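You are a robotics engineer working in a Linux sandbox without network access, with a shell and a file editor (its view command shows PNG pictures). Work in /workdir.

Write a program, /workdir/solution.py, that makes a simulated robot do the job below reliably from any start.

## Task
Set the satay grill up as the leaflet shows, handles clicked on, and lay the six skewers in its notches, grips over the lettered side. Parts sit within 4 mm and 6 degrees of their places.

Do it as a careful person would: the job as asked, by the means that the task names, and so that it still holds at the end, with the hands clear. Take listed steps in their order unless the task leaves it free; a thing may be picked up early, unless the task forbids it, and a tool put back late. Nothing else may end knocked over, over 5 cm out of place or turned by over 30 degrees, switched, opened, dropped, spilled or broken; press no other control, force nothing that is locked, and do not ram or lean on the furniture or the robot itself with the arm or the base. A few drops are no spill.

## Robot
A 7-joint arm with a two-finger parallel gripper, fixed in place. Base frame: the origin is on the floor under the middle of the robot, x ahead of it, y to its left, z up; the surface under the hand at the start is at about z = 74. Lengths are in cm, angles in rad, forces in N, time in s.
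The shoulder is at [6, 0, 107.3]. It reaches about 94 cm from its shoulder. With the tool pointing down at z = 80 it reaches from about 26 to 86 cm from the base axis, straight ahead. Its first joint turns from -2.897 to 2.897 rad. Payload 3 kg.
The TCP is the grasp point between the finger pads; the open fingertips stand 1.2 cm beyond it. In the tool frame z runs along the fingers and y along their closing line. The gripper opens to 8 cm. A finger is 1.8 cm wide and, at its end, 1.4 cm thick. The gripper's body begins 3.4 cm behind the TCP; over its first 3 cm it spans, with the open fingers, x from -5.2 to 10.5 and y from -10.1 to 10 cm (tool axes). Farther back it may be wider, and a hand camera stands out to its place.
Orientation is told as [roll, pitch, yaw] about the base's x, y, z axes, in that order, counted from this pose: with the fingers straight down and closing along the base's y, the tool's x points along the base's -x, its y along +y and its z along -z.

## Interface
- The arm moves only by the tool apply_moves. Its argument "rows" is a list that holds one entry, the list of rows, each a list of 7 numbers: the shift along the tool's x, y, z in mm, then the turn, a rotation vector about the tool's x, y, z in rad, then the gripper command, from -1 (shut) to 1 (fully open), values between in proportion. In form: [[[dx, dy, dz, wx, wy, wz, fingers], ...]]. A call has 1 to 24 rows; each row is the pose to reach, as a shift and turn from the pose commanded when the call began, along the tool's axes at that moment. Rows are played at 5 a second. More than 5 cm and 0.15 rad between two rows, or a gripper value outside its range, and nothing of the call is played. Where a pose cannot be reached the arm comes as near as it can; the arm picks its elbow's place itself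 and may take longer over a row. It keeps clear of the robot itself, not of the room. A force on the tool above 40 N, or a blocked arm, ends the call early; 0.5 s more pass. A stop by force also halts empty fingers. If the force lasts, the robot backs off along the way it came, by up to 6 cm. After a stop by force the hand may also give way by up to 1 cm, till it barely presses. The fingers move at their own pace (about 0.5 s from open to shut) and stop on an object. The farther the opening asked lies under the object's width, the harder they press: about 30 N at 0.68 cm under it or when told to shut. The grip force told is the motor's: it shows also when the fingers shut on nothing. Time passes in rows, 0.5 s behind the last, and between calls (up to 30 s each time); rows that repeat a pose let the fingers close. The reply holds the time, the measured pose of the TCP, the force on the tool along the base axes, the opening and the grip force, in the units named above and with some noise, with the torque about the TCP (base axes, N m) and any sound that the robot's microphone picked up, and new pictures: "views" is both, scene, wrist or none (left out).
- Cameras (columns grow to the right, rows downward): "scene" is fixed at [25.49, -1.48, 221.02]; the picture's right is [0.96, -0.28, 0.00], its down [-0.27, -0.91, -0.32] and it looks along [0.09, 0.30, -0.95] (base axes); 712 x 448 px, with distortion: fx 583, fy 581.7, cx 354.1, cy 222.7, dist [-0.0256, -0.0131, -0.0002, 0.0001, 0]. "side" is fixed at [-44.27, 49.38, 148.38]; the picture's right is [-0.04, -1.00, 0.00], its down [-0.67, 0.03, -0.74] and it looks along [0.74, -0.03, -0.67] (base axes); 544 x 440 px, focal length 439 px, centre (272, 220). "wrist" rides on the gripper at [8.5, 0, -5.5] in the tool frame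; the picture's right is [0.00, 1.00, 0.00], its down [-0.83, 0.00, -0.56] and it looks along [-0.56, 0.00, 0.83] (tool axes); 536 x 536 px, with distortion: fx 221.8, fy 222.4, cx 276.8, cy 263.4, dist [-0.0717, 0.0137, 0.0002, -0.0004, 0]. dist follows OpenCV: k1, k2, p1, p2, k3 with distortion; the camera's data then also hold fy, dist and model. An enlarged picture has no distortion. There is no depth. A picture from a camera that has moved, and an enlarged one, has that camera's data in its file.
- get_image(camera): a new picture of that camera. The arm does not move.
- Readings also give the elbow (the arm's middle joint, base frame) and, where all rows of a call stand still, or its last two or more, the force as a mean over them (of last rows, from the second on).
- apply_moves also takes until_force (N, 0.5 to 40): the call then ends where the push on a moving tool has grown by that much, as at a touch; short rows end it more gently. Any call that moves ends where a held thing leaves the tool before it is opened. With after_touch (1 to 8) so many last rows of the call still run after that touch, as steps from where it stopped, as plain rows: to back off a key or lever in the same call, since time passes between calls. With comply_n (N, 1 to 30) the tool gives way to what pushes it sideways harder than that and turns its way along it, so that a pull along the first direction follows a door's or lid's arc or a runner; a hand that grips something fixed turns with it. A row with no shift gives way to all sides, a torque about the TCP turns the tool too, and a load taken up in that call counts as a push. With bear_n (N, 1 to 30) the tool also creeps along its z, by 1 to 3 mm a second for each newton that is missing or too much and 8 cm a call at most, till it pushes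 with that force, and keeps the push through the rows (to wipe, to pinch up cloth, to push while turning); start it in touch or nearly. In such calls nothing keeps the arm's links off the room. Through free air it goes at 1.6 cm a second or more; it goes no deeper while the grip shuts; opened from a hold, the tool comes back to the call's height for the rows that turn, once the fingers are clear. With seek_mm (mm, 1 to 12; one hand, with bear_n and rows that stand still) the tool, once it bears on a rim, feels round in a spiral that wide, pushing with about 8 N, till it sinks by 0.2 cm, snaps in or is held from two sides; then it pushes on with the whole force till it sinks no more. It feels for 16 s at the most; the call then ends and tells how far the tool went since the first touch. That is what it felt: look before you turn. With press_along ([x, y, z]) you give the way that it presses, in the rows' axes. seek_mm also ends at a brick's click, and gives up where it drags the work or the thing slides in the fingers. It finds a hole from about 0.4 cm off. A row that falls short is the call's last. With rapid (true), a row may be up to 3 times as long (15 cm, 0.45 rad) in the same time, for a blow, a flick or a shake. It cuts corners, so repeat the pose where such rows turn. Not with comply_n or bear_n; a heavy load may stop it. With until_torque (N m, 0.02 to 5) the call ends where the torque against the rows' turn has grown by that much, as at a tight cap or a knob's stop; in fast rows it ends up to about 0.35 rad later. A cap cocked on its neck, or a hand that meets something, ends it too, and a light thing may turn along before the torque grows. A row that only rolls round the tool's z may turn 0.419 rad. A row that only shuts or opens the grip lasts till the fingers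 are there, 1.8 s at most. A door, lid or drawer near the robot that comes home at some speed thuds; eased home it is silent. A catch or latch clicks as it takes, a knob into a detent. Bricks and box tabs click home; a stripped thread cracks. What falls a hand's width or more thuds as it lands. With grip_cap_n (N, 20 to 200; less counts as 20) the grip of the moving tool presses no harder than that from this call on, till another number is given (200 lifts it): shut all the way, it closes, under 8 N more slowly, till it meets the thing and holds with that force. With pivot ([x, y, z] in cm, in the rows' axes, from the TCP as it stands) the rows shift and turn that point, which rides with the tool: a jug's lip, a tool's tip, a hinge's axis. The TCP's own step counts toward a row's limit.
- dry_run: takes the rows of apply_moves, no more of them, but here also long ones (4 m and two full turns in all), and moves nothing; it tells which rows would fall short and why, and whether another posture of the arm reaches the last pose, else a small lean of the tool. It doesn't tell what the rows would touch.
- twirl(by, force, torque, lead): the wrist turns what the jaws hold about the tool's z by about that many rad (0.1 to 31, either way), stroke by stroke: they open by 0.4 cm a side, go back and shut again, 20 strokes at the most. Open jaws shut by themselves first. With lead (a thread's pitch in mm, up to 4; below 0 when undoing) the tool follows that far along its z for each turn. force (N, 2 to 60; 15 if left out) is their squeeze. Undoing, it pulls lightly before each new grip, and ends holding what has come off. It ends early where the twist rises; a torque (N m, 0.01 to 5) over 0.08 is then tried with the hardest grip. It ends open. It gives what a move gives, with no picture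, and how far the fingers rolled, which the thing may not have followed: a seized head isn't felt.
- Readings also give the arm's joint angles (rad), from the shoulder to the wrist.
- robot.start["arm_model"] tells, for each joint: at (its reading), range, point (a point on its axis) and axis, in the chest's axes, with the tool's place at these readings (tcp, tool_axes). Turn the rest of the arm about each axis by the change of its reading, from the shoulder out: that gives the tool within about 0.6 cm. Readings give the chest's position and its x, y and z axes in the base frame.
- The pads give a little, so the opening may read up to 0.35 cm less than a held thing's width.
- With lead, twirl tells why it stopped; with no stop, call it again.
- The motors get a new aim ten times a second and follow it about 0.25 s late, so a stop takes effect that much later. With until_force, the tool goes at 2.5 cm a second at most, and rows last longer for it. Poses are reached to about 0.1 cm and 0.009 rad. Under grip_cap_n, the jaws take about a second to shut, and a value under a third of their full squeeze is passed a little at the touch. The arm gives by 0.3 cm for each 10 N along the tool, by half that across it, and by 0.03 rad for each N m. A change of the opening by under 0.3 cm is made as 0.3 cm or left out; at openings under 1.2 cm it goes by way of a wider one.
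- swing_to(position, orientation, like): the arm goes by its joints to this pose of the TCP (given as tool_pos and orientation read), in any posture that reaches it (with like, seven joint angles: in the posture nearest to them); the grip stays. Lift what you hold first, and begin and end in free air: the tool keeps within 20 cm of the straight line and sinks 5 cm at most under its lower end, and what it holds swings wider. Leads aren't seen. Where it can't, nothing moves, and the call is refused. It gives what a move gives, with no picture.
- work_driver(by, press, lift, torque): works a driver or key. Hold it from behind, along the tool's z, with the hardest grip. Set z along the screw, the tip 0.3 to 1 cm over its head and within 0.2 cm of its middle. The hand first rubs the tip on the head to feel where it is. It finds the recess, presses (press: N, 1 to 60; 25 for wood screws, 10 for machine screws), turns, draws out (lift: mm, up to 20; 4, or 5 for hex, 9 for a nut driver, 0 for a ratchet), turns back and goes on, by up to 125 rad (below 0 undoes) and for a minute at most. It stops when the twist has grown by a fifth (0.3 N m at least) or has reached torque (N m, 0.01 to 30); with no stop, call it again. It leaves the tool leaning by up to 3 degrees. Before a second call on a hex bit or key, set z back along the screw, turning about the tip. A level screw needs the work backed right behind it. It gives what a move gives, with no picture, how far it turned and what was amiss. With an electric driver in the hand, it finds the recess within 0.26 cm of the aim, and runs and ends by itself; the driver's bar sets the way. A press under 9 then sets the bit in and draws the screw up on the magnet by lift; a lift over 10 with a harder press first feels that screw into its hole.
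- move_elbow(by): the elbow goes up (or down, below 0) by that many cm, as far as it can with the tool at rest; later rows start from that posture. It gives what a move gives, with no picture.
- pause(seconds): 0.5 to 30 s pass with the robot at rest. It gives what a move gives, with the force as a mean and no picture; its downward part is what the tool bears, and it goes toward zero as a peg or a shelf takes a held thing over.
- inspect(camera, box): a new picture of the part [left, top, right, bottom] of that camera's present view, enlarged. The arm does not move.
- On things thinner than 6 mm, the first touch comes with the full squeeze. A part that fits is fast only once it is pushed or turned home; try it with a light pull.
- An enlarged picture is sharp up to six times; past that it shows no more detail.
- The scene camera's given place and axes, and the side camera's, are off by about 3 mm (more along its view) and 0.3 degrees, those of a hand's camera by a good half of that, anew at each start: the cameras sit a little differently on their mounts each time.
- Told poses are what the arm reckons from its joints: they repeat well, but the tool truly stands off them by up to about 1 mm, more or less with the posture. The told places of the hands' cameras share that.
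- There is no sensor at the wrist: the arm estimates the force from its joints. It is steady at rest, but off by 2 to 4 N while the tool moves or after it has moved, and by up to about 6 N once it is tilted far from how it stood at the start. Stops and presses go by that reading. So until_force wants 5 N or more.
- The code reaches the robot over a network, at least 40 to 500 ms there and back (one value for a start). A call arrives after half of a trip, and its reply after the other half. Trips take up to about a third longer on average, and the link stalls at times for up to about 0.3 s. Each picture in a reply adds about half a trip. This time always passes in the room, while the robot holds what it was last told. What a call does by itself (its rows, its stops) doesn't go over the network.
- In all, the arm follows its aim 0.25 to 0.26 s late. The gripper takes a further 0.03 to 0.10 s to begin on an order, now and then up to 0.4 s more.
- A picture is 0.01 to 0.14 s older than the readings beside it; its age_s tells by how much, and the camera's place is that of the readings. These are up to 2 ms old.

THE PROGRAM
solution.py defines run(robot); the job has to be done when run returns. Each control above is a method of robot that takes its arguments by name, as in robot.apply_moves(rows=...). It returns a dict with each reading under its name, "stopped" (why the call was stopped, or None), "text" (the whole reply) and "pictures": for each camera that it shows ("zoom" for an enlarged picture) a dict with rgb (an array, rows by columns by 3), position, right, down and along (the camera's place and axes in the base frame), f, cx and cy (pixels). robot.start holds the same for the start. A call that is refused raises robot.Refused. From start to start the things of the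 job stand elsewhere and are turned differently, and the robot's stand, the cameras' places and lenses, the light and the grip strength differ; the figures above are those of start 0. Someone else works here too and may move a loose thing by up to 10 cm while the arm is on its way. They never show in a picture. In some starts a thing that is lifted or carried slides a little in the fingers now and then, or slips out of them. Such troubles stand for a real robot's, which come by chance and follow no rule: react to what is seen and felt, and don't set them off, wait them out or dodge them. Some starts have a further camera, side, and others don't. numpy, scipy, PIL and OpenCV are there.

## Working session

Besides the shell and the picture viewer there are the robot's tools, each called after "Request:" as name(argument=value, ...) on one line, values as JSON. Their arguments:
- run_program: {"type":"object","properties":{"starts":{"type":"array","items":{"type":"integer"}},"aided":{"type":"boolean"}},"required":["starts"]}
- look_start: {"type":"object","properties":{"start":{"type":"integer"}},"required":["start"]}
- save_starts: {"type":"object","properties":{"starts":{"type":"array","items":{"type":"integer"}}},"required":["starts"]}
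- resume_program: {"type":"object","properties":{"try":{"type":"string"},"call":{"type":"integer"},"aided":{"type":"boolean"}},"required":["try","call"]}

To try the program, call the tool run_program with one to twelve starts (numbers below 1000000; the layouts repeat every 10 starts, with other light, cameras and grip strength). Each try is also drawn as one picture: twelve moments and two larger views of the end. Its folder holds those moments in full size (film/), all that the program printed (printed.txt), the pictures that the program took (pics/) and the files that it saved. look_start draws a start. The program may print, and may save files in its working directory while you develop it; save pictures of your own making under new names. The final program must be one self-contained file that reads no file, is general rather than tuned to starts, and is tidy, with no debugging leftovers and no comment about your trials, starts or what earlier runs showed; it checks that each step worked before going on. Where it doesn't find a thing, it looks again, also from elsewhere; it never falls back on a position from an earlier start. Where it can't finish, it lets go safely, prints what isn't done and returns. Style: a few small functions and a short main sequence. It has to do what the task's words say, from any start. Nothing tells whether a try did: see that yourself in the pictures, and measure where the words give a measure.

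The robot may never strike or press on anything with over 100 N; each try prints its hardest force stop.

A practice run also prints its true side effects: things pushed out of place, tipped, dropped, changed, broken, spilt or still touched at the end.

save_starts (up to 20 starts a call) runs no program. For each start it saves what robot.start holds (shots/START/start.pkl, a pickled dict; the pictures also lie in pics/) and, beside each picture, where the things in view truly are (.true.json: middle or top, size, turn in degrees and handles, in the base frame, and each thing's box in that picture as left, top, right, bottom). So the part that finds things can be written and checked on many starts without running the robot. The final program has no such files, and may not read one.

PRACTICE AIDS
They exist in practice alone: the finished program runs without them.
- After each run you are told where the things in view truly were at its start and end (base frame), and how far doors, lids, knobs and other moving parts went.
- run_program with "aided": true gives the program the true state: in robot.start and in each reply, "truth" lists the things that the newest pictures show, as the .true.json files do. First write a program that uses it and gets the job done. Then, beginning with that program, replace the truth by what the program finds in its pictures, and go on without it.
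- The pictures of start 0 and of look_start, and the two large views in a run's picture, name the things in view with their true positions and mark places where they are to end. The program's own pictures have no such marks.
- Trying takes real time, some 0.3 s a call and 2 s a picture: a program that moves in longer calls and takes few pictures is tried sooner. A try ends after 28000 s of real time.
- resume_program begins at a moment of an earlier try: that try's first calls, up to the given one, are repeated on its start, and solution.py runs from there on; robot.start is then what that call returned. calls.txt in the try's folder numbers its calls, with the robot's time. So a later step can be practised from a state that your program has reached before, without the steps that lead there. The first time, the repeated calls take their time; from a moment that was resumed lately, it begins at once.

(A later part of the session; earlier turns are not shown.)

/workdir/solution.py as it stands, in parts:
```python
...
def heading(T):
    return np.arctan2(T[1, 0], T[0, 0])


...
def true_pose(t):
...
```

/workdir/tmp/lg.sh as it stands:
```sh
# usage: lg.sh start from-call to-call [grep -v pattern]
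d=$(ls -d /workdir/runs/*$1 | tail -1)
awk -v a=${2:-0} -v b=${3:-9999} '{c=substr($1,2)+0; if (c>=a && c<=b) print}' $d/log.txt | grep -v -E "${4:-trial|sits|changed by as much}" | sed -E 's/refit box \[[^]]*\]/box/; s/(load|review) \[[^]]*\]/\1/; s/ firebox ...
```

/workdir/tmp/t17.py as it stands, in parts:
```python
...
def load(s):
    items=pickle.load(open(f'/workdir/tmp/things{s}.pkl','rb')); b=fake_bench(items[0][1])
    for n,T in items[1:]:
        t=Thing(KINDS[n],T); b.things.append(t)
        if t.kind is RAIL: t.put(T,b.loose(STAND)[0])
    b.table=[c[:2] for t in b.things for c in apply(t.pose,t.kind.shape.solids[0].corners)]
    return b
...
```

```bash
cd /workdir; W=220 sh tmp/lg.sh 018_start46 275 300; echo ...; W=220 sh tmp/lg.sh 018_start46 380 530; grep "^\[519" runs/018_start46/log.txt
```

```text
[277] load s=0.92 n=234 err=[0. 0. 0.5 0.5] rail moved [-0.01 0.02 0. 0.04 -0.01 -0.02]
[277] box s=0.80 n=170 err=[0. 0. 0. 0.6]
[282] load s=0.90 n=232 err=[0.1 0. 0.5 -0.3] tilt=4 rail moved [0. 0. 0. -0.1 0. -0.02]
[282] box s=0.78 n=160 err=[0. 0. 0. 0.6]
[282] lowered 1.315
[285] load s=0.89 n=233 err=[0.2 0. 0.5 -0.3] tilt=3 rail moved [-0.01 0. 0. 0.02 0. -0.01]
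[285] box s=0.78 n=170 err=[0. 0. 0. 0.6]
[290] load s=0.94 n=234 err=[0.1 0. 0.5 -0.4] rail moved [-0.01 -0.02 0. 0.01 -0.01 0.]
[290] box s=0.98 n=127 err=[0. 0. 0. 0.6]
[290] lowered 0.416
[291] TROUBLE the rail does not go into its place
...
[383] load s=0.88 n=42 err=[0.2 0. 0. 0.5] vegetable skewer moved [-0.02 0.05 0. 0.21 -0.03 0.]
[383] box s=0.77 n=120 err=[0. 0.1 0. 0.5]
[383] lowered -0.061
[388] box s=0.73 n=246 err=[0. 0. 0. 0.5]
[388] review s=0.95 n=80 err=[-0.2 0. 0.1 0.3] vegetable skewer off [-0.29 0. 0.02 -0.23 -0.25 0.]
[390] box s=0.53 n=164 err=[0.1 0.1 0. 0.6]
[390] review s=0.91 n=168 err=[-0.1 -0.1 0.1 0.3] vegetable skewer off [-0.32 0.04 0.04 -0.3 -0.28 0.]
[390] TROUBLE a vegetable skewer is not in its place
[390] PLAN vegetable skewer [36.29 44.82 85.14 47.26 -0.28 0.] grip [-11. 0. 0.65 0. 0. 0.] 3.000 None
[392] locate [36.37 44.94 85.09 47.5 -0.19 0.] s=0.88 n=86 err=[0. 0. 0.1 0.5] vegetable skewer
[394] locate [36.43 45. 85.09 47.54 -0.36 0.] s=0.91 n=73 err=[0.1 0. 0.1 0.5] vegetable skewer
[397] pinch vegetable skewer 0.012 1.330 10.000
[399] load s=0.88 n=46 err=[0.2 0. 0. 0.7] vegetable skewer moved [0.02 0. 0. 0.21 0.02 0.]
[399] box s=0.76 n=189 err=[0. 0.1 0. 0.5]
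[401] load s=0.85 n=46 err=[0.1 0. -0.1 0.7] vegetable skewer moved [0. 0.02 0. 0. 0.02 0.]
[401] box s=0.76 n=170 err=[0. 0.1 0. 0.5]
[403] load s=0.89 n=43 err=[0.2 0. 0. 0.6] vegetable skewer moved [0.01 0.03 0. 0. 0.02 0.]
[403] box s=0.70 n=127 err=[0. 0.1 0. 0.5]
[403] lowered -0.048
[408] box s=0.74 n=246 err=[0.1 0. 0. 0.5]
[408] review s=0.93 n=82 err=[-0.1 0. 0.1 0.5] vegetable skewer off [-0.23 0.09 0.02 -0.09 -0.25 0.]
[408] PLAN shrimp skewer [49.12 2.88 75.08 128.3 -1.03 -0.05] grip [-11. 0. 0.65 0. 0. 0.] 3.000 None
[411] locate [49.02 3.16 75.15 128.35 -1.26 -0.06] s=0.98 n=93 err=[0.1 0. 0. 0.3] tilt=23 shrimp skewer
[413] locate [49.08 3.12 75.28 128.32 -1.11 -0.07] s=0.91 n=84 err=[0. 0. 0.1 0.3] tilt=23 shrimp skewer
[417] pinch shrimp skewer 0.338 1.290 9.900
[418] reply stopped in row 3: the held thing left the tool at [55.91 -5.55 80.54 -51.49 0.8 179.89] off [-0.02 0.1 0.09 0. 0. 0.] F [-0.8, 0.1, -2.7]
[418] TROUBLE the arm was stopped on its way (stopped in row 3: the held thing left the tool)
[427] finds shrimp skewer [(np.float64(0.77), 0.97, 287), (np.float64(0.47), 0.04, 90), (np.float64(0.44), 0.19, 249), (np.float64(0.43), 0.28, 170), (np.float64(0.43), 0.04, 92), (np.float64(0.4), 0.02, 88)]
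[427] seen [48.78 2.79 75.04 131.51 -0.99 -0.04] s=0.97 n=287 err=[0. 0. -0.1 0.5] tilt=16 shrimp skewer
[427] PLAN shrimp skewer [48.78 2.79 75.04 131.51 -0.99 -0.04] grip [-12.6 0. 0.94 0. 30. 0.] 3.000 None
[430] locate [48.7 2.88 75.04 131.2 -0.99 -0.03] s=0.99 n=62 err=[0.1 0. -0.1 0.2] tilt=16 shrimp skewer
[432] locate [48.68 2.9 75.04 131.11 -0.95 -0.04] s=1.00 n=62 err=[0.2 0. -0.1 0.1] tilt=16 shrimp skewer
[434] TROUBLE the fingers met something beside the shrimp skewer
[434] PLAN shrimp skewer [48.68 2.9 75.04 131.11 -0.95 -0.04] grip [-12.6 0. 0.65 0. 0. 0.] 3.000 None
[437] locate [48.67 2.89 75.06 131.66 -1.31 -0.06] s=0.99 n=91 err=[0.2 0.1 0.1 0.7] tilt=16 shrimp skewer
[439] locate [48.61 2.93 74.79 131.56 0.19 -0.01] s=0.95 n=74 err=[0.2 0.1 -0.2 0.6] tilt=16 shrimp skewer
[444] TROUBLE the fingers met something beside the shrimp skewer
[444] PLAN shrimp skewer [48.61 2.93 74.79 131.56 0.19 -0.01] grip [-12.6 0. 0.84 0. 15. 0.] 3.000 None
[447] locate [48.61 2.89 74.73 131.86 0.13 -0.01] s=1.00 n=74 err=[0.2 0.1 -0.3 -0.1] tilt=16 shrimp skewer
[449] locate [48.67 2.91 74.77 131.62 0.31 -0.02] s=0.99 n=68 err=[0.2 0. -0.2 -0.4] tilt=16 shrimp skewer
[451] TROUBLE the fingers met something beside the shrimp skewer
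[451] PLAN shrimp skewer [48.67 2.91 74.77 131.62 0.31 -0.02] grip [-11. 0. 0.65 0. 0. 0.] 2.200 None
[454] locate [48.6 2.89 74.8 132.2 -0.73 -0.01] s=0.98 n=93 err=[0.2 0.1 -0.2 0.2] tilt=16 shrimp skewer
[456] locate [48.63 2.86 74.82 132.12 -0.07 -0.01] s=0.99 n=80 err=[0.2 0.1 -0.2 0.1] tilt=16 shrimp skewer
[461] pinch shrimp skewer -0.020 1.290 10.000
[464] load s=0.74 n=46 err=[0.1 0. 0.1 -0.1] shrimp skewer moved [-0.06 0.06 -0.01 0.22 -0.16 0.]
[464] box s=0.66 n=114 err=[0.1 0.1 0. 0.6]
[466] load s=0.80 n=46 err=[0.1 -0.1 0.1 -0.3] shrimp skewer moved [0. -0.01 0. 0.19 -0.03 0.]
[466] box s=0.72 n=109 err=[0.1 0.1 0. 0.6]
[468] load s=0.81 n=44 err=[0.1 -0.1 0.1 -0.2] shrimp skewer moved [0.01 0.03 0. 0.14 -0.05 0.]
[468] box s=0.81 n=69 err=[0.1 0.1 0. 0.6]
[468] lowered 0.042
[473] box s=0.74 n=226 err=[0. 0. 0. 0.6]
[473] review s=0.91 n=82 err=[-0.1 0.1 0.1 0.5] vegetable skewer off [-0.24 0.1 0.02 -0.11 -0.25 0.]
[473] review s=0.92 n=81 err=[-0.2 0. 0.1 -0.6] shrimp skewer off [-0.16 0.01 0.01 -0.15 -0.32 0.]
[473] PLAN shrimp skewer [55. 10.11 75.3 136.58 -0.05 -0.01] grip [-11. 0. 0.65 0. 0. 0.] 3.000 None
[476] locate [54.78 10.3 75.34 136.84 -0.57 -0.01] s=0.95 n=92 err=[0.2 0. -0.2 -0.2] shrimp skewer
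[478] locate [54.73 10.34 75.41 136.83 -0.59 -0.01] s=0.89 n=82 err=[0.3 0. -0.1 -0.2] shrimp skewer
[482] pinch shrimp skewer 0.087 1.290 9.500
[485] load s=0.71 n=46 err=[0.4 0. 0.2 0.2] tilt=3 shrimp skewer moved [0.11 0.02 0.01 0.28 0.19 0.]
[485] box s=0.74 n=136 err=[0. 0.1 0. 0.5]
[487] load s=0.74 n=46 err=[0.3 0. 0.2 0.4] tilt=3 shrimp skewer moved [-0.01 0.03 0. 0. 0.01 0.]
[487] box s=0.77 n=155 err=[0. 0.1 0. 0.5]
[491] load s=0.85 n=42 err=[0.2 0. -0.1 0.1] tilt=1 shrimp skewer moved [-0.01 0.01 0. 0.17 0.02 0.]
[491] box s=0.76 n=130 err=[0. 0.1 0. 0.5]
[491] lowered -0.034
[496] box s=0.74 n=223 err=[0.1 0. 0. 0.5]
[496] review s=0.93 n=82 err=[-0.1 0. 0.1 0.4] vegetable skewer off [-0.24 0.09 0.03 -0.1 -0.28 0.]
[496] review s=0.92 n=80 err=[-0.1 -0.1 0.1 -0.6] shrimp skewer off [-0.16 -0.01 0.02 -0.18 -0.4 0.]
[496] review s=0.94 n=79 err=[-0.1 -0.1 0.1 -0.3] shrimp skewer off [-0.37 0.05 0.03 0.21 -0.32 0.01]
[498] box s=0.69 n=116 err=[0.1 0.1 0. 0.5]
[498] review s=0.86 n=169 err=[0. -0.1 0.2 -0.2] shrimp skewer off [-0.28 0.08 0.07 0.24 0.14 0.01]
[498] TROUBLE a shrimp skewer is not in its place
[498] PLAN shrimp skewer [39.61 41.86 85.15 47.8 0.14 0.01] grip [-11. 0. 0.65 0. 0. 0.] 3.000 None
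[500] locate [39.56 41.84 85.12 47.81 -0.08 0.01] s=0.86 n=83 err=[0. -0.1 0.1 -0.2] shrimp skewer
[502] locate [39.61 41.89 85.13 47.72 0. 0.01] s=0.89 n=73 err=[0.1 -0.1 0.1 -0.3] shrimp skewer
[505] pinch shrimp skewer 0.002 1.290 10.100
[508] load s=0.74 n=46 err=[0. 0. 0.1 0.6] shrimp skewer moved [0.03 0. 0. 0.18 0.01 0.]
[508] box s=0.77 n=162 err=[0. 0.1 0. 0.5]
[510] load s=0.77 n=46 err=[0. 0. 0.1 0.6] tilt=1 shrimp skewer moved [-0.06 0.04 -0.01 0.01 -0.16 0.]
[510] box s=0.76 n=156 err=[0. 0.1 0. 0.5]
[513] load s=0.81 n=43 err=[0. 0. 0. 0.6] shrimp skewer moved [0. -0.02 0. 0.03 0. 0.]
[513] box s=0.76 n=124 err=[0. 0.1 0. 0.5]
[513] lowered -0.051
[518] box s=0.75 n=223 err=[0. 0. 0. 0.5]
[518] review s=0.94 n=82 err=[-0.2 0. 0.1 0.4] vegetable skewer off [-0.24 0.1 0.03 -0.15 -0.29 0.]
[518] review s=0.92 n=82 err=[-0.1 0. 0.1 -0.8] shrimp skewer off [-0.16 0.01 0.01 -0.31 -0.53 0.]
[518] review s=0.96 n=82 err=[0. 0. 0.1 0.2] shrimp skewer off [-0.03 0.08 0.02 -0.31 -0.42 0.01]
[518] PLAN vegetable skewer [64.29 39.73 74.94 -26.27 -0.07 -0.01] grip [7.2 0. 1.3 45. 0. 0.] 0.000 [7.07 -8.43]
[519] reply at [67.01 37.75 87.72 -157.83 0.4 -179.89] off [3.15 2.34 -1.49 0. -0.01 -0.06] F [-1.6, 0.2, -2.0]
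[519] TROUBLE the arm was stopped on its way (None)
[519] PLAN vegetable skewer [64.29 39.73 74.94 -26.27 -0.07 -0.01] grip [7.2 0. 1.3 45. 0. 0.] 0.000 [7.07 -8.43]
[520] reply at [67.21 37.57 87.78 -157.88 0.4 -179.89] off [3.02 2.11 -1.3 0. -0.01 -0.06] F [0.6, 1.0, -0.1]
[520] TROUBLE the arm was stopped on its way (None)
[520] PLAN vegetable skewer [64.29 39.73 74.94 -26.27 -0.07 -0.01] grip [7.2 0. 1.3 45. 0. 0.] 0.000 [7.07 -8.43]
[521] reply at [67.42 37.49 87.81 -158.4 0.4 -179.89] off [2.84 1.96 -1.3 0. -0.01 -0.05] F [-1.0, 0.7, -1.0]
[521] TROUBLE the arm was stopped on its way (None)
[521] PLAN vegetable skewer [64.29 39.73 74.94 -26.27 -0.07 -0.01] grip [7.2 0. 1.3 45. 0. 0.] 0.000 [7.07 -8.43]
[522] reply at [67.53 37.35 87.77 -158.4 0.4 -179.89] off [2.78 1.79 -1.24 0. -0.01 -0.05] F [-2.5, 0.5, -0.3]
[522] TROUBLE the arm was stopped on its way (None)
[522] END worst 13.56 log9 [0.2 0.1 0.] a4 t0; vege7 [-13.6 -0.1 0.] a0 t0; shri2 [-4.5 0. 0.] a0 t0; shri11 [-13.5 0. 0.] a0 t0
[519 769s] reply at [67.01 37.75 87.72 -157.83 0.4 -179.89] off [3.15 2.34 -1.49 0. -0.01 -0.06] F [-1.6, 0.2, -2.0] q [2.86 -1.54 -1.57 1.4 -1.55 1.57 0.73]
[519 769s] TROUBLE the arm was stopped on its way (None)
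[519 769s] PLAN vegetable skewer [64.29 39.73 74.94 -26.27 -0.07 -0.01] grip [7.2 0. 1.3 45. 0. 0.] 0.000 [7.07 -8.43]
```

```bash
cd /workdir; cat > tmp/elbow.py <<'E'
import json,sys,glob,numpy as np
for d in sorted(glob.glob('runs/%s*'%sys.argv[1])):
    print(d)
    rows=[json.loads(l) for l in open(d+'/looks.txt')]
    out=[]
    for r in rows[::max(1,len(rows)//24)]:
        T=np.array(r[3]); e=np.array(r[4]); s=np.array([6,0,107.3])
        w=T[:3,3]-20.7*T[:3,2]
        a=(w-s)/np.linalg.norm(w-s); p=(e-s)-((e-s)@a)*a
        up=np.array([0,0,1.])-a[2]*a; up/=np.linalg.norm(up)
        ang=np.degrees(np.arctan2(np.cross(up,p)@a,up@p))
        out.append(f"{r[0]}:{ang:.0f}")
    print(' '.join(out))
E
python tmp/elbow.py 018_start4[2456]; python tmp/elbow.py 016; python tmp/elbow.py 015; python - <<'E'
import pickle
s=pickle.load(open('/workdir/shots/0/start.pkl','rb'))
print(s['arm_model']); print(s.keys())
E
```

```text
runs/018_start42
1:0 14:9 28:1 52:-1 69:-4 94:-1 117:2 135:19 158:9 178:24 198:1 220:1 235:2 264:-1 283:-6 300:3 327:2 346:2 370:-4 386:-0 400:4 422:2 443:-4 462:-0 485:-6 509:1 523:2 543:0
runs/018_start44
1:-0 5:-0 11:-0 20:-1 24:2 29:2 39:-8 44:-11 55:-6 60:-9 70:-8 80:-8 89:-5 97:-7 112:-3 118:-2 122:-2 126:1 129:5 133:15 136:5 139:-2 145:-2 149:-3 153:1 156:6 160:17 163:7 166:0 171:-0 176:-1 180:3 184:11 187:3 190:-4
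runs/018_start45
1:1 5:7 11:9 20:-7 23:-2 27:9 35:8 39:9 51:19 62:5 69:5 81:17 85:23 95:6 100:14 112:0 116:9 121:5 130:-5 140:-4 145:2 155:-4 165:-3 170:-8 180:-8 188:-3 193:11 201:-4 208:-4 214:27 223:2 233:-6 241:-4
runs/018_start46
1:-16 13:6 28:3 50:-1 69:-8 91:-5 106:-2 124:-7 138:-17 157:-4 180:-13 201:-25 222:-7 247:-7 261:-9 282:-10 313:-5 330:-7 353:-5 377:-1 392:7 408:-6 427:50 447:46 466:27 485:36 500:37 518:38
runs/016_start30
1:-0 2:-0 5:-0 8:1 11:-1 14:-4 21:6 22:6 24:0 25:0 28:-1 30:-1 36:-4 38:-4 40:-5 49:-4 52:-8 54:-8 61:-6 63:-6 68:-7 77:-5 79:2 81:3 87:-4 89:-5 92:-6 97:-5 99:-6 101:-6 109:-3 111:-3 116:-4 121:-3 123:8 125:9 132:7 134:8 139:10 144:7 146:24 148:25 155:8 157:9
runs/016_start31
1:3 8:-1 20:-1 25:3 39:-8 55:-8 69:-14 82:-13 93:-9 103:-10 117:8 125:7 137:9 150:8 160:-7 171:-7 182:6 195:-7 205:19 217:-7 231:-6 241:-3 262:-7 274:-7 286:-22 298:-21 313:-14
runs/016_start33
1:2 11:1 24:-0 38:-4 55:13 69:-4 91:-3 103:11 118:-6 136:0 148:5 160:-5 175:18 194:-3 207:-0 228:0 241:2 256:-8 279:1 294:0 310:0 324:-8 340:-0 359:3 373:-12 389:3 409:-44 424:-13
runs/016_start35
1:-0 2:-0 5:7 8:2 11:8 14:29 20:-8 21:-8 23:-2 24:-2 27:9 29:15 38:8 40:9 44:9 53:8 55:21 57:24
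runs/016_start37
1:-1 2:-1 5:-0 8:0 11:1 14:11 21:1 22:1 24:-3 25:-3 28:5 30:6
runs/016_start39
1:-0 14:13 28:14 56:25 77:40 96:28 115:30 136:36 154:40 174:20 196:35 217:10 232:10 253:20 270:5 289:8 310:32 327:34 344:30 365:34 382:16 403:37 418:37 439:37 456:39
runs/015_start30
1:-0 2:-0 5:-0 8:1 11:-1 14:-1 21:4 22:4 24:-0 25:-0 28:1 30:2 37:-1 39:-1 44:-1 53:-2 55:-3 57:-3 64:-3 66:-3 69:-5 78:-4 80:5 82:7 91:-2 93:-3 95:-3 100:-2 102:-2 104:-2 110:-1 112:-1 117:-1 120:-1 125:-1 128:-1 133:-1 136:-0 141:-1 144:-1 148:-1 151:-1 156:-0
runs/015_start34
1:0 2:0 5:6 8:0 11:7 14:25 20:-6 21:-6 23:-1 24:-1 28:-5 30:2 37:3 39:4 44:5 53:4 55:1 57:7
runs/015_start37
1:-1 2:-1 5:-0 8:0 11:1 14:11 21:1 22:1 24:-2 25:-2 28:4 30:6 38:-1 40:-1 43:-1 52:-1 54:14 56:15 65:-4 67:-4 69:-4 78:-4 80:7 82:7 91:-3 93:-3 98:-3 103:-3 105:14 107:14 113:-1 115:-1 118:-2 121:-1 126:-2 129:-2 134:-2 137:-1 140:-2 143:-2 148:-2 153:-2
{'at': [0.86603, -0.11345, 0.01379, 2.11778, 0.00157, 1.13621, 0.87895], 'range': [[-2.86234, 2.86234], [-1.72788, 1.72788], [-2.86234, 2.86234], [0.10472, 3.03687], [-2.86234, 2.86234], [-0.57596, 3.12414], [-3.64774, 2.07694]], 'point': [[6.0, 0.0, 0.0], [6.0, 0.0, 0.0], [3.68, -2.72, 31.4], [8.91, 3.59, 32.33], [33.34, 33.11, 23.68], [33.34, 33.11, 23.68], [38.96, 39.89, 12.99]], 'axis': [[0.0, 0.0, 1.0], [-0.7618, 0.6479, 0.0], [-0.0733, -0.0862, 0.9936], [-0.7705, 0.6374, -0.0016], [0.5789, 0.6988, -0.4202], [-0.7701, 0.6379, -0.0001], [0.0006, 0.0006, -1.0]], 'slides': [False, False, False, False, False, False, False], 'tcp': [38.97, 39.89, 2.99], 'tool_axes': [[-1.0, 0.0, -0.0006], [0.0, 1.0, 0.0006], [0.0006, 0.0006, -1.0]]}
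dict_keys(['stopped', 'text', 'time', 'tool_pos', 'orientation', 'force', 'wrist_torque', 'opening', 'finger_force', 'joint angles', 'elbow', 'chest position', 'chest axes', 'pictures', 'arm_model'])
```

```bash
cd /workdir; cat > tmp/logs.py <<'E'
import json,sys,glob,numpy as np
sys.path.insert(0,'/workdir')
import solution as S
for pat in sys.argv[2:]:
  for d in sorted(glob.glob('runs/%s*'%pat)):
    print(d); last={}
    for l in open(d+'/truths.txt'):
        c,tr=json.loads(l)
        B=[S.true_pose(t)[1] for t in tr if 'firebox' in t['name']]
        if not B: continue
        row=[]
        for t in tr:
            if sys.argv[1] in t['name']:
                T=np.linalg.inv(B[0])@S.true_pose(t)[1]
                if abs(T[0,3])<17 and abs(T[1,3])<7 and T[2,3]<float(5.2 if 'log' in sys.argv[1] else 12):
                    a=(np.degrees(S.heading(T))%180)-90
                    row.append((round(T[0,3],2),round(T[1,3],2),round(T[2,3],1),round(a),t['tilt']))
        ch=[r for r in row if not any(np.allclose(r[:3],q[:3],atol=0.12) and abs(r[3]-q[3])<1.5 for q in last.values())]
        for r in ch: last[round(r[0]/2.5)]=r
        if ch: print('  ',c,[tuple(float(x) for x in r) for r in ch])
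E
python tmp/logs.py log 018_start4[256] 016_start3[139] 017 | cut -c1-150; grep -h "pinch log\|PLAN log" runs/018_start45/log.txt | cut -c1-130
```

```text
runs/018_start42
   124 [(-9.32, 0.09, 4.8, 0.0, 0.0)]
   158 [(9.4, -0.15, 4.8, 0.0, 0.0)]
   193 [(-3.7, 0.04, 4.9, -1.0, 0.0)]
   198 [(-9.54, 0.13, 4.8, -3.0, 0.0)]
   225 [(3.84, -0.02, 4.9, 0.0, 0.0)]
runs/018_start45
   160 [(-9.37, -0.03, 4.8, 0.0, 0.0)]
   183 [(9.37, 0.03, 4.8, 0.0, 0.0)]
   203 [(-3.76, -0.03, 4.9, 0.0, 0.0)]
   236 [(3.76, 0.03, 4.8, 0.0, 0.0)]
   241 [(9.53, 0.16, 4.8, 7.0, 0.0)]
runs/018_start46
   128 [(-9.34, 0.06, 4.8, 0.0, 0.0)]
   133 [(-9.34, -0.1, 4.8, 0.0, 0.0)]
   149 [(9.2, -0.04, 4.9, 0.0, 0.0)]
   182 [(-3.75, -0.08, 4.9, 0.0, 0.0)]
   217 [(3.75, -0.06, 4.9, 1.0, 1.0)]
   222 [(9.48, 0.09, 4.8, 4.0, 0.0)]
runs/016_start31
   122 [(-9.25, -0.54, 5.0, -1.0, 2.0)]
   150 [(-9.17, -0.89, 4.8, -4.0, 0.0)]
   166 [(9.33, 0.18, 4.9, -1.0, 0.0)]
   197 [(-9.31, -0.89, 4.8, -3.0, 0.0), (-3.82, 0.01, 4.8, 0.0, 0.0)]
   202 [(-9.45, -0.9, 4.8, 1.0, 0.0)]
   231 [(3.82, -0.01, 4.9, 0.0, 0.0)]
   236 [(9.54, 0.26, 4.8, 4.0, 0.0)]
runs/016_start33
   118 [(-9.4, -0.03, 4.9, 0.0, 0.0)]
   141 [(9.4, 0.13, 4.8, 0.0, 0.0)]
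   160 [(-3.7, -0.03, 4.9, 0.0, 1.0)]
   172 [(-9.6, -0.04, 4.8, -3.0, 0.0)]
   199 [(3.8, 0.03, 4.8, 1.0, 0.0)]
   204 [(9.5, 0.13, 4.8, -2.0, 0.0)]
runs/016_start39
   131 [(-9.34, -0.1, 4.8, 0.0, 0.0)]
   154 [(9.26, -0.11, 4.8, 0.0, 0.0)]
   191 [(-3.75, -0.08, 4.8, -1.0, 1.0)]
   196 [(-9.55, -0.02, 4.8, -4.0, 0.0)]
   222 [(3.61, 0.09, 4.9, 0.0, 0.0)]
   229 [(3.67, -0.13, 4.8, -1.0, 2.0)]
   237 [(3.61, 0.09, 4.8, -1.0, 1.0)]
   242 [(9.41, -0.12, 4.8, -3.0, 0.0)]
   352 [(-3.82, -0.01, 4.8, 1.0, 0.0)]
   367 [(-3.96, -0.0, 4.8, 3.0, 0.0)]
   389 [(-10.34, -0.35, 4.9, 0.0, 7.0)]
   391 [(-10.2, -0.35, 4.8, 0.0, 0.0)]
   403 [(-3.53, 0.12, 4.8, 2.0, 0.0)]
   439 [(-10.25, -0.49, 4.8, 1.0, 0.0)]
runs/017_start33
[140 264s] PLAN log [4.92 70.51 74.04 76.98 0.19 0.] grip [0. 0. 2.4 0. 0. 0.] 5.500 None
[150 280s] pinch log -0.019 3.780 39.100
[165 301s] PLAN log [51.21 59.77 74.01 48.96 -0.05 -0.01] grip [3.3 0. 2.4 0. 0. 0.] 5.500 None
[175 315s] pinch log -0.063 3.780 38.900
[188 332s] PLAN log [19.24 74. 74.02 157.85 0.14 0.02] grip [-3.3 0. 2.4 0. 0. 0.] 5.500 None
[196 346s] pinch log 0.017 3.780 39.000
[208 364s] PLAN log [44. 78.3 74.02 129.47 0.17 0.01] grip [-3.22 -0.3 4.87 105. 25. 0.] 0.000 [-5.79 -6.89]
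[219 389s] PLAN log [38.21 71.28 74.04 129.48 0.01 -0.04] grip [-3.3 0. 2.4 0. 0. 0.] 5.500 None
[228 403s] pinch log -0.059 3.780 39.200Traceback (most recent call last):
  File "/workdir/tmp/logs.py", line 7, in <module>
    for l in open(d+'/truths.txt'):
             ~~~~^^^^^^^^^^^^^^^^^
FileNotFoundError: [Errno 2] No such file or directory: 'runs/017_start33/truths.txt'
```

```bash
cd /workdir; sed -n 233,242p runs/018_start45/calls.txt | cut -c1-260; ls runs/018_start45; W=200 sh tmp/lg.sh 018_start45 228 243
```

```text
233 409.7 s get_image
234 411.0 s apply_moves
235 414.7 s apply_moves
236 415.0 s get_image
237 416.7 s apply_moves
238 418.2 s apply_moves
239 419.4 s apply_moves
240 421.1 s apply_moves
241 421.3 s get_image
242 425.1 s apply_moves
calls.txt
film
film.png
log.txt
looks.txt
pics
printed.txt
solution.py
truth.json
truths.txt
[228] pinch log -0.059 3.780 39.200
[231] load s=0.72 n=81 err=[0. 0. 0.1 -0.4] log moved [0.01 0.01 0. -0.27 0.12 -0.01]
[231] box s=0.78 n=246 err=[-0.1 0. 0. 0.1]
[233] load s=0.62 n=81 err=[-0.1 0. 0.1 0.1] log moved [0. -0.01 0. -0.14 0.05 0.]
[233] box s=0.76 n=247 err=[-0.1 0. 0. 0.1]
[236] load s=0.60 n=39 err=[0. 0. 0.1 0.] log moved [0. -0.03 0.01 -0.06 -0.03 0.]
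[236] box s=0.83 n=75 err=[-0.1 0.1 0.1 0.]
[236] lowered -0.073
[241] box s=0.75 n=368 err=[-0.1 0. 0. 0.]
[241] review s=0.79 n=143 err=[0. 0.1 0.1 -0.3] log off [0. -0.02 0. -0.36 -0.01 0.01]
[241] review s=0.96 n=118 err=[0. 0. 0.1 0.2] log off [0.19 -0.3 0. 7.21 0.01 -0.04]
[241] review s=0.83 n=179 err=[0. -0.1 0.1 -0.1] log off [0. -0.02 0. -0.1 -0.02 0.01]
[241] review s=0.87 n=179 err=[0. -0.1 0.1 0.2] log off [0. -0.02 0. 0.17 -0.03 -0.03]
[243] box s=0.82 n=302 err=[0. 0. 0. 0.]
[243] review s=0.91 n=276 err=[0. 0. 0. 0.3] log off [0.17 -0.29 0. 7.27 0. -0.04]
[243] TROUBLE a log is not in its place
[243] TROUBLE no log can be reached
[243] TROUBLE no log can be reached
[243] TROUBLE no log can be reached
[243] TROUBLE no log can be reached
[243] TROUBLE no log can be reached
[243] TROUBLE no log can be reached
[243] TROUBLE no log can be reached
[243] END worst 46.51 log9 [0.2 0.2 0.] a7 t0; rail0 [-3.1 -7.2 -7.7] a-4 t0; rail0 [-3.1 -19.9 -7.7] a-4 t0; vege-7 [41. -1.7 -9.5] a85 t0; shri-11 [45. -6.8 -9.5] a85 t0
```

```bash
cd /workdir; cat > solution.py <<'E'
import numpy as np
def logs(r):
    return [(np.round(t['centre'],2).tolist(), round(t['yaw'],1)) for t in r.get('truth',[]) if 'log' in t['name']][:4]
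def run(robot):
    r=robot.start; print(r['opening'], r['tool_pos'], r['orientation']); l0=logs(r); print(l0)
    def show(tag,r):
        q=robot.get_image(camera='wrist'); print(tag, r['opening'], r['finger_force'], r['tool_pos'], r['orientation'], r['force'], [x for x in logs(q) if x not in l0])
    for o in (3.85, 4.15):
        show(o, robot.apply_moves(rows=[[[0,0,0,0,0,0,o/4-1]]*2]))
    for k in range(3):
        show('up', robot.apply_moves(rows=[[[0,0,-10,0,0,0,o/4-1]]]))
E
```

```text
(no output)
```

Request:
resume_program(try="018_start45", call=236, aided=true)

```text
start 45: the program ran to its end; ended at 423 s after 10 calls; force stops 0; side effects: none; picture: runs/019_start45/film.png
truly, at the start (base frame, cm): grill firebox middle [47.7, 41.4, 79.1], turned -40.0 degrees; fire grate middle [31.5, 60.9, 76.2], turned 46.0 degrees; charcoal log middle [5.0, 70.5, 75.7], turned -13.0 degrees; charcoal log middle [19.4, 74.0, 75.7], turned -112.0 degrees; charcoal log middle [51.2, 59.7, 75.7], turned -41.0 degrees; charcoal log middle [44.1, 78.2, 75.7], turned -141.0 degrees; notched rail middle [33.6, 29.8, 76.3], turned -44.0 degrees; notched rail middle [36.6, 33.0, 76.3], turned -44.0 degrees; shrimp skewer middle [60.2, 1.9, 75.5], turned 45.0 degrees; vegetable skewer middle [74.5, 16.4, 75.6], turned 45.0 degrees; shrimp skewer middle [63.8, 5.6, 75.5], turned 45.0 degrees; shrimp skewer middle [67.3, 9.2, 75.5], turned 45.0 degrees; vegetable skewer middle [82.7, 22.6, 75.4], turned -103.0 degrees; shrimp skewer middle [70.9, 12.8, 75.5], turned 45.0 degrees; grill handle middle [9.2, 56.0, 75.2], turned 76.0 degrees; grill handle middle [18.1, 43.9, 75.2], turned 54.0 degrees
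truly, at the end (base frame, cm): grill firebox middle [47.7, 41.4, 79.1], turned -40.0 degrees; fire grate middle [47.7, 41.4, 80.4], turned -40.0 degrees; charcoal log middle [40.6, 47.4, 80.5], turned -40.0 degrees; charcoal log middle [44.8, 43.8, 80.5], turned 140.0 degrees; charcoal log middle [55.1, 35.3, 80.5], turned -33.0 degrees; charcoal log middle [50.6, 39.0, 80.5], turned 140.0 degrees; notched rail middle [33.6, 29.8, 76.3], turned -44.0 degrees; notched rail middle [36.6, 33.0, 76.3], turned -44.0 degrees; shrimp skewer middle [60.2, 1.9, 75.5], turned 45.0 degrees; vegetable skewer middle [74.5, 16.4, 75.6], turned 45.0 degrees; shrimp skewer middle [63.8, 5.6, 75.5], turned 45.0 degrees; shrimp skewer middle [67.3, 9.2, 75.5], turned 45.0 degrees; vegetable skewer middle [82.7, 22.6, 75.4], turned -103.0 degrees; shrimp skewer middle [70.9, 12.8, 75.5], turned 45.0 degrees; grill handle middle [60.1, 30.9, 81.7], turned -41.0 degrees; grill handle middle [35.2, 51.9, 81.7], turned -40.0 degrees
3.78 [48.45, 36.51, 81.19] [0.0, -0.008, 0.88]
[([40.6, 47.4, 80.5], -40.0), ([44.8, 43.8, 80.5], 140.0), ([54.8, 35.4, 80.5], -40.0), ([50.6, 39.0, 80.5], 140.0)]
3.85 3.78 35.6 [48.46, 36.51, 81.2] [0.0, -0.008, 0.88] [0.2, 0.5, -0.8] [([55.1, 35.3, 80.5], -33.0)]
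4.15 4.18 0.1 [48.46, 36.51, 81.21] [0.0, -0.01, 0.88] [0.4, 0.7, -0.5] [([55.1, 35.3, 80.5], -33.0)]
up 4.18 0.0 [48.45, 36.42, 82.21] [0.0, -0.008, 0.88] [-0.1, -0.3, -1.9] [([55.1, 35.3, 80.5], -33.0)]
up 4.18 0.0 [48.44, 36.42, 83.15] [0.0, -0.008, 0.881] [0.3, 0.1, -0.9] [([55.1, 35.3, 80.5], -33.0)]
up 4.18 0.0 [48.44, 36.47, 84.21] [0.0, -0.01, 0.881] [2.1, 0.3, -1.4] [([55.1, 35.3, 80.5], -33.0)]
```

```bash
cd /workdir; cat > solution.py <<'E'
import numpy as np
def logs(r):
    return [(np.round(t['centre'],2).tolist(), round(t['yaw'],1)) for t in r.get('truth',[]) if 'log' in t['name']][:4]
def run(robot):
    r=robot.start; print(r['opening'], r['tool_pos'], r['orientation']); l0=logs(r)
    def show(tag,r):
        q=robot.get_image(camera='wrist'); print(tag, r['time'], r['opening'], r['finger_force'], r['tool_pos'], [x for x in logs(q) if x not in l0])
    for o in (0, 2.0, 3.2, 3.5, 3.7, 3.95, 4.15):
        show(o, robot.apply_moves(rows=[[[0,0,0,0,0,0,o/4-1]]*2]))
E
```

```text
(no output)
```

Request:
resume_program(try="018_start45", call=236, aided=true)

```text
start 45: the program ran to its end; ended at 426 s after 14 calls; force stops 0; side effects: none; picture: runs/020_start45/film.png
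truly, at the start (base frame, cm): grill firebox middle [47.7, 41.4, 79.1], turned -40.0 degrees; fire grate middle [31.5, 60.9, 76.2], turned 46.0 degrees; charcoal log middle [5.0, 70.5, 75.7], turned -13.0 degrees; charcoal log middle [19.4, 74.0, 75.7], turned -112.0 degrees; charcoal log middle [51.2, 59.7, 75.7], turned -41.0 degrees; charcoal log middle [44.1, 78.2, 75.7], turned -141.0 degrees; notched rail middle [33.6, 29.8, 76.3], turned -44.0 degrees; notched rail middle [36.6, 33.0, 76.3], turned -44.0 degrees; shrimp skewer middle [60.2, 1.9, 75.5], turned 45.0 degrees; vegetable skewer middle [74.5, 16.4, 75.6], turned 45.0 degrees; shrimp skewer middle [63.8, 5.6, 75.5], turned 45.0 degrees; shrimp skewer middle [67.3, 9.2, 75.5], turned 45.0 degrees; vegetable skewer middle [82.7, 22.6, 75.4], turned -103.0 degrees; shrimp skewer middle [70.9, 12.8, 75.5], turned 45.0 degrees; grill handle middle [9.2, 56.0, 75.2], turned 76.0 degrees; grill handle middle [18.1, 43.9, 75.2], turned 54.0 degrees
truly, at the end (base frame, cm): grill firebox middle [47.7, 41.4, 79.1], turned -40.0 degrees; fire grate middle [47.7, 41.4, 80.4], turned -40.0 degrees; charcoal log middle [40.6, 47.4, 80.5], turned -40.0 degrees; charcoal log middle [44.8, 43.8, 80.5], turned 140.0 degrees; charcoal log middle [55.2, 35.4, 80.5], turned -33.0 degrees; charcoal log middle [50.6, 39.0, 80.5], turned 140.0 degrees; notched rail middle [33.6, 29.8, 76.3], turned -44.0 degrees; notched rail middle [36.6, 33.0, 76.3], turned -44.0 degrees; shrimp skewer middle [60.2, 1.9, 75.5], turned 45.0 degrees; vegetable skewer middle [74.5, 16.4, 75.6], turned 45.0 degrees; shrimp skewer middle [63.8, 5.6, 75.5], turned 45.0 degrees; shrimp skewer middle [67.3, 9.2, 75.5], turned 45.0 degrees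; vegetable skewer middle [82.7, 22.6, 75.4], turned -103.0 degrees; shrimp skewer middle [70.9, 12.8, 75.5], turned 45.0 degrees; grill handle middle [60.1, 30.9, 81.7], turned -41.0 degrees; grill handle middle [35.2, 51.9, 81.7], turned -40.0 degrees
3.78 [48.43, 36.51, 81.17] [0.0, -0.009, 0.88]
0 416.2 3.78 39.1 [48.43, 36.5, 81.18] []
2.0 417.7 3.78 38.7 [48.43, 36.5, 81.17] []
3.2 419.2 3.82 24.1 [48.43, 36.5, 81.16] []
3.5 420.6 3.82 19.7 [48.43, 36.49, 81.21] []
3.7 422.0 3.82 20.3 [48.43, 36.49, 81.21] []
3.95 424.0 3.92 0.0 [48.44, 36.5, 81.22] [([55.2, 35.4, 80.5], -33.0)]
4.15 425.4 4.21 0.0 [48.44, 36.5, 81.22] [([55.2, 35.4, 80.5], -33.0)]
```

```bash
cd /workdir; cat > solution.py <<'E'
import numpy as np
def logs(r):
    return [(np.round(t['centre'],2).tolist(), round(t['yaw'],1)) for t in r.get('truth',[]) if 'log' in t['name']][:4]
def run(robot):
    r=robot.start; l0=logs(r); t=[r['time']]
    def go(o, n=2, **k):
        t0=robot.get_image(camera='wrist')['time']
        r=robot.apply_moves(rows=[[[0,0,0,0,0,0,o/4-1]]*n], **k)
        q=robot.get_image(camera='wrist'); print(o, round(r['time']-t0,1), r['opening'], r['finger_force'], [x for x in logs(q) if x not in l0])
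    go(4.35); go(0); go(4.2); go(0); go(4.3); go(0); go(4.5); go(0); go(4.7); go(0); go(5.0); go(0); go(4.2,1); go(3.5); go(4.2); go(3.5); go(4.3); go(0,grip_cap_n=20); go(4.2); go(0); go(4.3)
E
```

```text
(no output)
```

Request:
resume_program(try="018_start45", call=236, aided=true)

```text
start 45: the program crashed; ended at 416 s after 1 calls; force stops 0; side effects: sg coal3 is still touched; picture: runs/021_start45/film.png
truly, at the start (base frame, cm): grill firebox middle [47.7, 41.4, 79.1], turned -40.0 degrees; fire grate middle [31.5, 60.9, 76.2], turned 46.0 degrees; charcoal log middle [5.0, 70.5, 75.7], turned -13.0 degrees; charcoal log middle [19.4, 74.0, 75.7], turned -112.0 degrees; charcoal log middle [51.2, 59.7, 75.7], turned -41.0 degrees; charcoal log middle [44.1, 78.2, 75.7], turned -141.0 degrees; notched rail middle [33.6, 29.8, 76.3], turned -44.0 degrees; notched rail middle [36.6, 33.0, 76.3], turned -44.0 degrees; shrimp skewer middle [60.2, 1.9, 75.5], turned 45.0 degrees; vegetable skewer middle [74.5, 16.4, 75.6], turned 45.0 degrees; shrimp skewer middle [63.8, 5.6, 75.5], turned 45.0 degrees; shrimp skewer middle [67.3, 9.2, 75.5], turned 45.0 degrees; vegetable skewer middle [82.7, 22.6, 75.4], turned -103.0 degrees; shrimp skewer middle [70.9, 12.8, 75.5], turned 45.0 degrees; grill handle middle [9.2, 56.0, 75.2], turned 76.0 degrees; grill handle middle [18.1, 43.9, 75.2], turned 54.0 degrees
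truly, at the end (base frame, cm): grill firebox middle [47.7, 41.4, 79.1], turned -40.0 degrees; fire grate middle [47.7, 41.4, 80.4], turned -40.0 degrees; charcoal log middle [40.6, 47.4, 80.5], turned -40.0 degrees; charcoal log middle [44.8, 43.8, 80.5], turned 140.0 degrees; charcoal log middle [54.8, 35.4, 80.5], turned -40.0 degrees; charcoal log middle [50.6, 39.0, 80.5], turned 140.0 degrees; notched rail middle [33.6, 29.8, 76.3], turned -44.0 degrees; notched rail middle [36.6, 33.0, 76.3], turned -44.0 degrees; shrimp skewer middle [60.2, 1.9, 75.5], turned 45.0 degrees; vegetable skewer middle [74.5, 16.4, 75.6], turned 45.0 degrees; shrimp skewer middle [63.8, 5.6, 75.5], turned 45.0 degrees; shrimp skewer middle [67.3, 9.2, 75.5], turned 45.0 degrees; vegetable skewer middle [82.7, 22.6, 75.4], turned -103.0 degrees; shrimp skewer middle [70.9, 12.8, 75.5], turned 45.0 degrees; grill handle middle [60.1, 30.9, 81.7], turned -41.0 degrees; grill handle middle [35.2, 51.9, 81.7], turned -40.0 degrees
Traceback (most recent call last):
  File "solution.py", line 10, in run
    go(4.35); go(0); go(4.2); go(0); go(4.3); go(0); go(4.5); go(0); go(4.7); go(0); go(5.0); go(0); go(4.2,1); go(3.5); go(4.2); go(3.5); go(4.3); go(0,grip_cap_n=20); go(4.2); go(0); go(4.3)
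    ~~^^^^^^
  File "solution.py", line 7, in go
    t0=robot.get_image(camera='wrist')['time']
       ~~~~~~~~~~~~~~~~~~~~~~~~~~~~~~~^^^^^^^^
KeyError: 'time'
```

```bash
cd /workdir; python - <<'E'
s=open('solution.py').read()
s=s.replace("t0=robot.get_image(camera='wrist')['time']","t0=t[0]").replace("q=robot.get_image(camera='wrist');","t[0]=r['time']; q=robot.get_image(camera='wrist');")
open('solution.py','w').write(s)
E
```

```text
(no output)
```

Request:
resume_program(try="018_start45", call=236, aided=true)

```text
start 45: the program ran to its end; ended at 449 s after 42 calls; force stops 0; side effects: none; picture: runs/022_start45/film.png
truly, at the start (base frame, cm): grill firebox middle [47.7, 41.4, 79.1], turned -40.0 degrees; fire grate middle [31.5, 60.9, 76.2], turned 46.0 degrees; charcoal log middle [5.0, 70.5, 75.7], turned -13.0 degrees; charcoal log middle [19.4, 74.0, 75.7], turned -112.0 degrees; charcoal log middle [51.2, 59.7, 75.7], turned -41.0 degrees; charcoal log middle [44.1, 78.2, 75.7], turned -141.0 degrees; notched rail middle [33.6, 29.8, 76.3], turned -44.0 degrees; notched rail middle [36.6, 33.0, 76.3], turned -44.0 degrees; shrimp skewer middle [60.2, 1.9, 75.5], turned 45.0 degrees; vegetable skewer middle [74.5, 16.4, 75.6], turned 45.0 degrees; shrimp skewer middle [63.8, 5.6, 75.5], turned 45.0 degrees; shrimp skewer middle [67.3, 9.2, 75.5], turned 45.0 degrees; vegetable skewer middle [82.7, 22.6, 75.4], turned -103.0 degrees; shrimp skewer middle [70.9, 12.8, 75.5], turned 45.0 degrees; grill handle middle [9.2, 56.0, 75.2], turned 76.0 degrees; grill handle middle [18.1, 43.9, 75.2], turned 54.0 degrees
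truly, at the end (base frame, cm): grill firebox middle [47.7, 41.4, 79.1], turned -40.0 degrees; fire grate middle [47.7, 41.4, 80.4], turned -40.0 degrees; charcoal log middle [40.6, 47.4, 80.5], turned -40.0 degrees; charcoal log middle [44.8, 43.8, 80.5], turned 140.0 degrees; charcoal log middle [55.1, 35.3, 80.5], turned -34.0 degrees; charcoal log middle [50.6, 39.0, 80.5], turned 140.0 degrees; notched rail middle [33.6, 29.8, 76.3], turned -44.0 degrees; notched rail middle [36.6, 33.0, 76.3], turned -44.0 degrees; shrimp skewer middle [60.2, 1.9, 75.5], turned 45.0 degrees; vegetable skewer middle [74.5, 16.4, 75.6], turned 45.0 degrees; shrimp skewer middle [63.8, 5.6, 75.5], turned 45.0 degrees; shrimp skewer middle [67.3, 9.2, 75.5], turned 45.0 degrees; vegetable skewer middle [82.7, 22.6, 75.4], turned -103.0 degrees; shrimp skewer middle [70.9, 12.8, 75.5], turned 45.0 degrees; grill handle middle [60.1, 30.9, 81.7], turned -41.0 degrees; grill handle middle [35.2, 51.9, 81.7], turned -40.0 degrees
4.35 1.4 4.39 0.0 [([55.1, 35.3, 80.5], -34.0)]
0 1.6 3.78 38.6 [([55.1, 35.3, 80.5], -34.0)]
4.2 1.6 4.18 0.0 [([55.1, 35.3, 80.5], -34.0)]
0 1.6 3.78 38.8 [([55.1, 35.3, 80.5], -34.0)]
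4.3 1.7 4.28 0.1 [([55.1, 35.3, 80.5], -34.0)]
0 1.7 3.78 38.8 [([55.1, 35.3, 80.5], -34.0)]
4.5 1.4 4.46 0.1 [([55.1, 35.3, 80.5], -34.0)]
0 1.7 3.78 39.0 [([55.1, 35.3, 80.5], -34.0)]
4.7 1.6 4.68 0.2 [([55.1, 35.3, 80.5], -34.0)]
0 1.6 3.78 38.7 [([55.1, 35.3, 80.5], -34.0)]
5.0 1.5 4.97 0.0 [([55.1, 35.3, 80.5], -34.0)]
0 2.1 3.78 38.7 [([55.1, 35.3, 80.5], -34.0)]
4.2 1.5 4.18 0.1 [([55.1, 35.3, 80.5], -34.0)]
3.5 1.6 3.82 19.2 [([55.1, 35.3, 80.5], -34.0)]
4.2 1.5 4.21 0.0 [([55.1, 35.3, 80.5], -34.0)]
3.5 1.4 3.82 19.5 [([55.1, 35.3, 80.5], -34.0)]
4.3 1.6 4.32 0.0 [([55.1, 35.3, 80.5], -34.0)]
0 1.6 3.82 17.4 [([55.1, 35.3, 80.5], -34.0)]
4.2 1.5 4.21 0.0 [([55.1, 35.3, 80.5], -34.0)]
0 1.7 3.82 17.9 [([55.1, 35.3, 80.5], -34.0)]
4.3 1.5 4.32 0.1 [([55.1, 35.3, 80.5], -34.0)]
```

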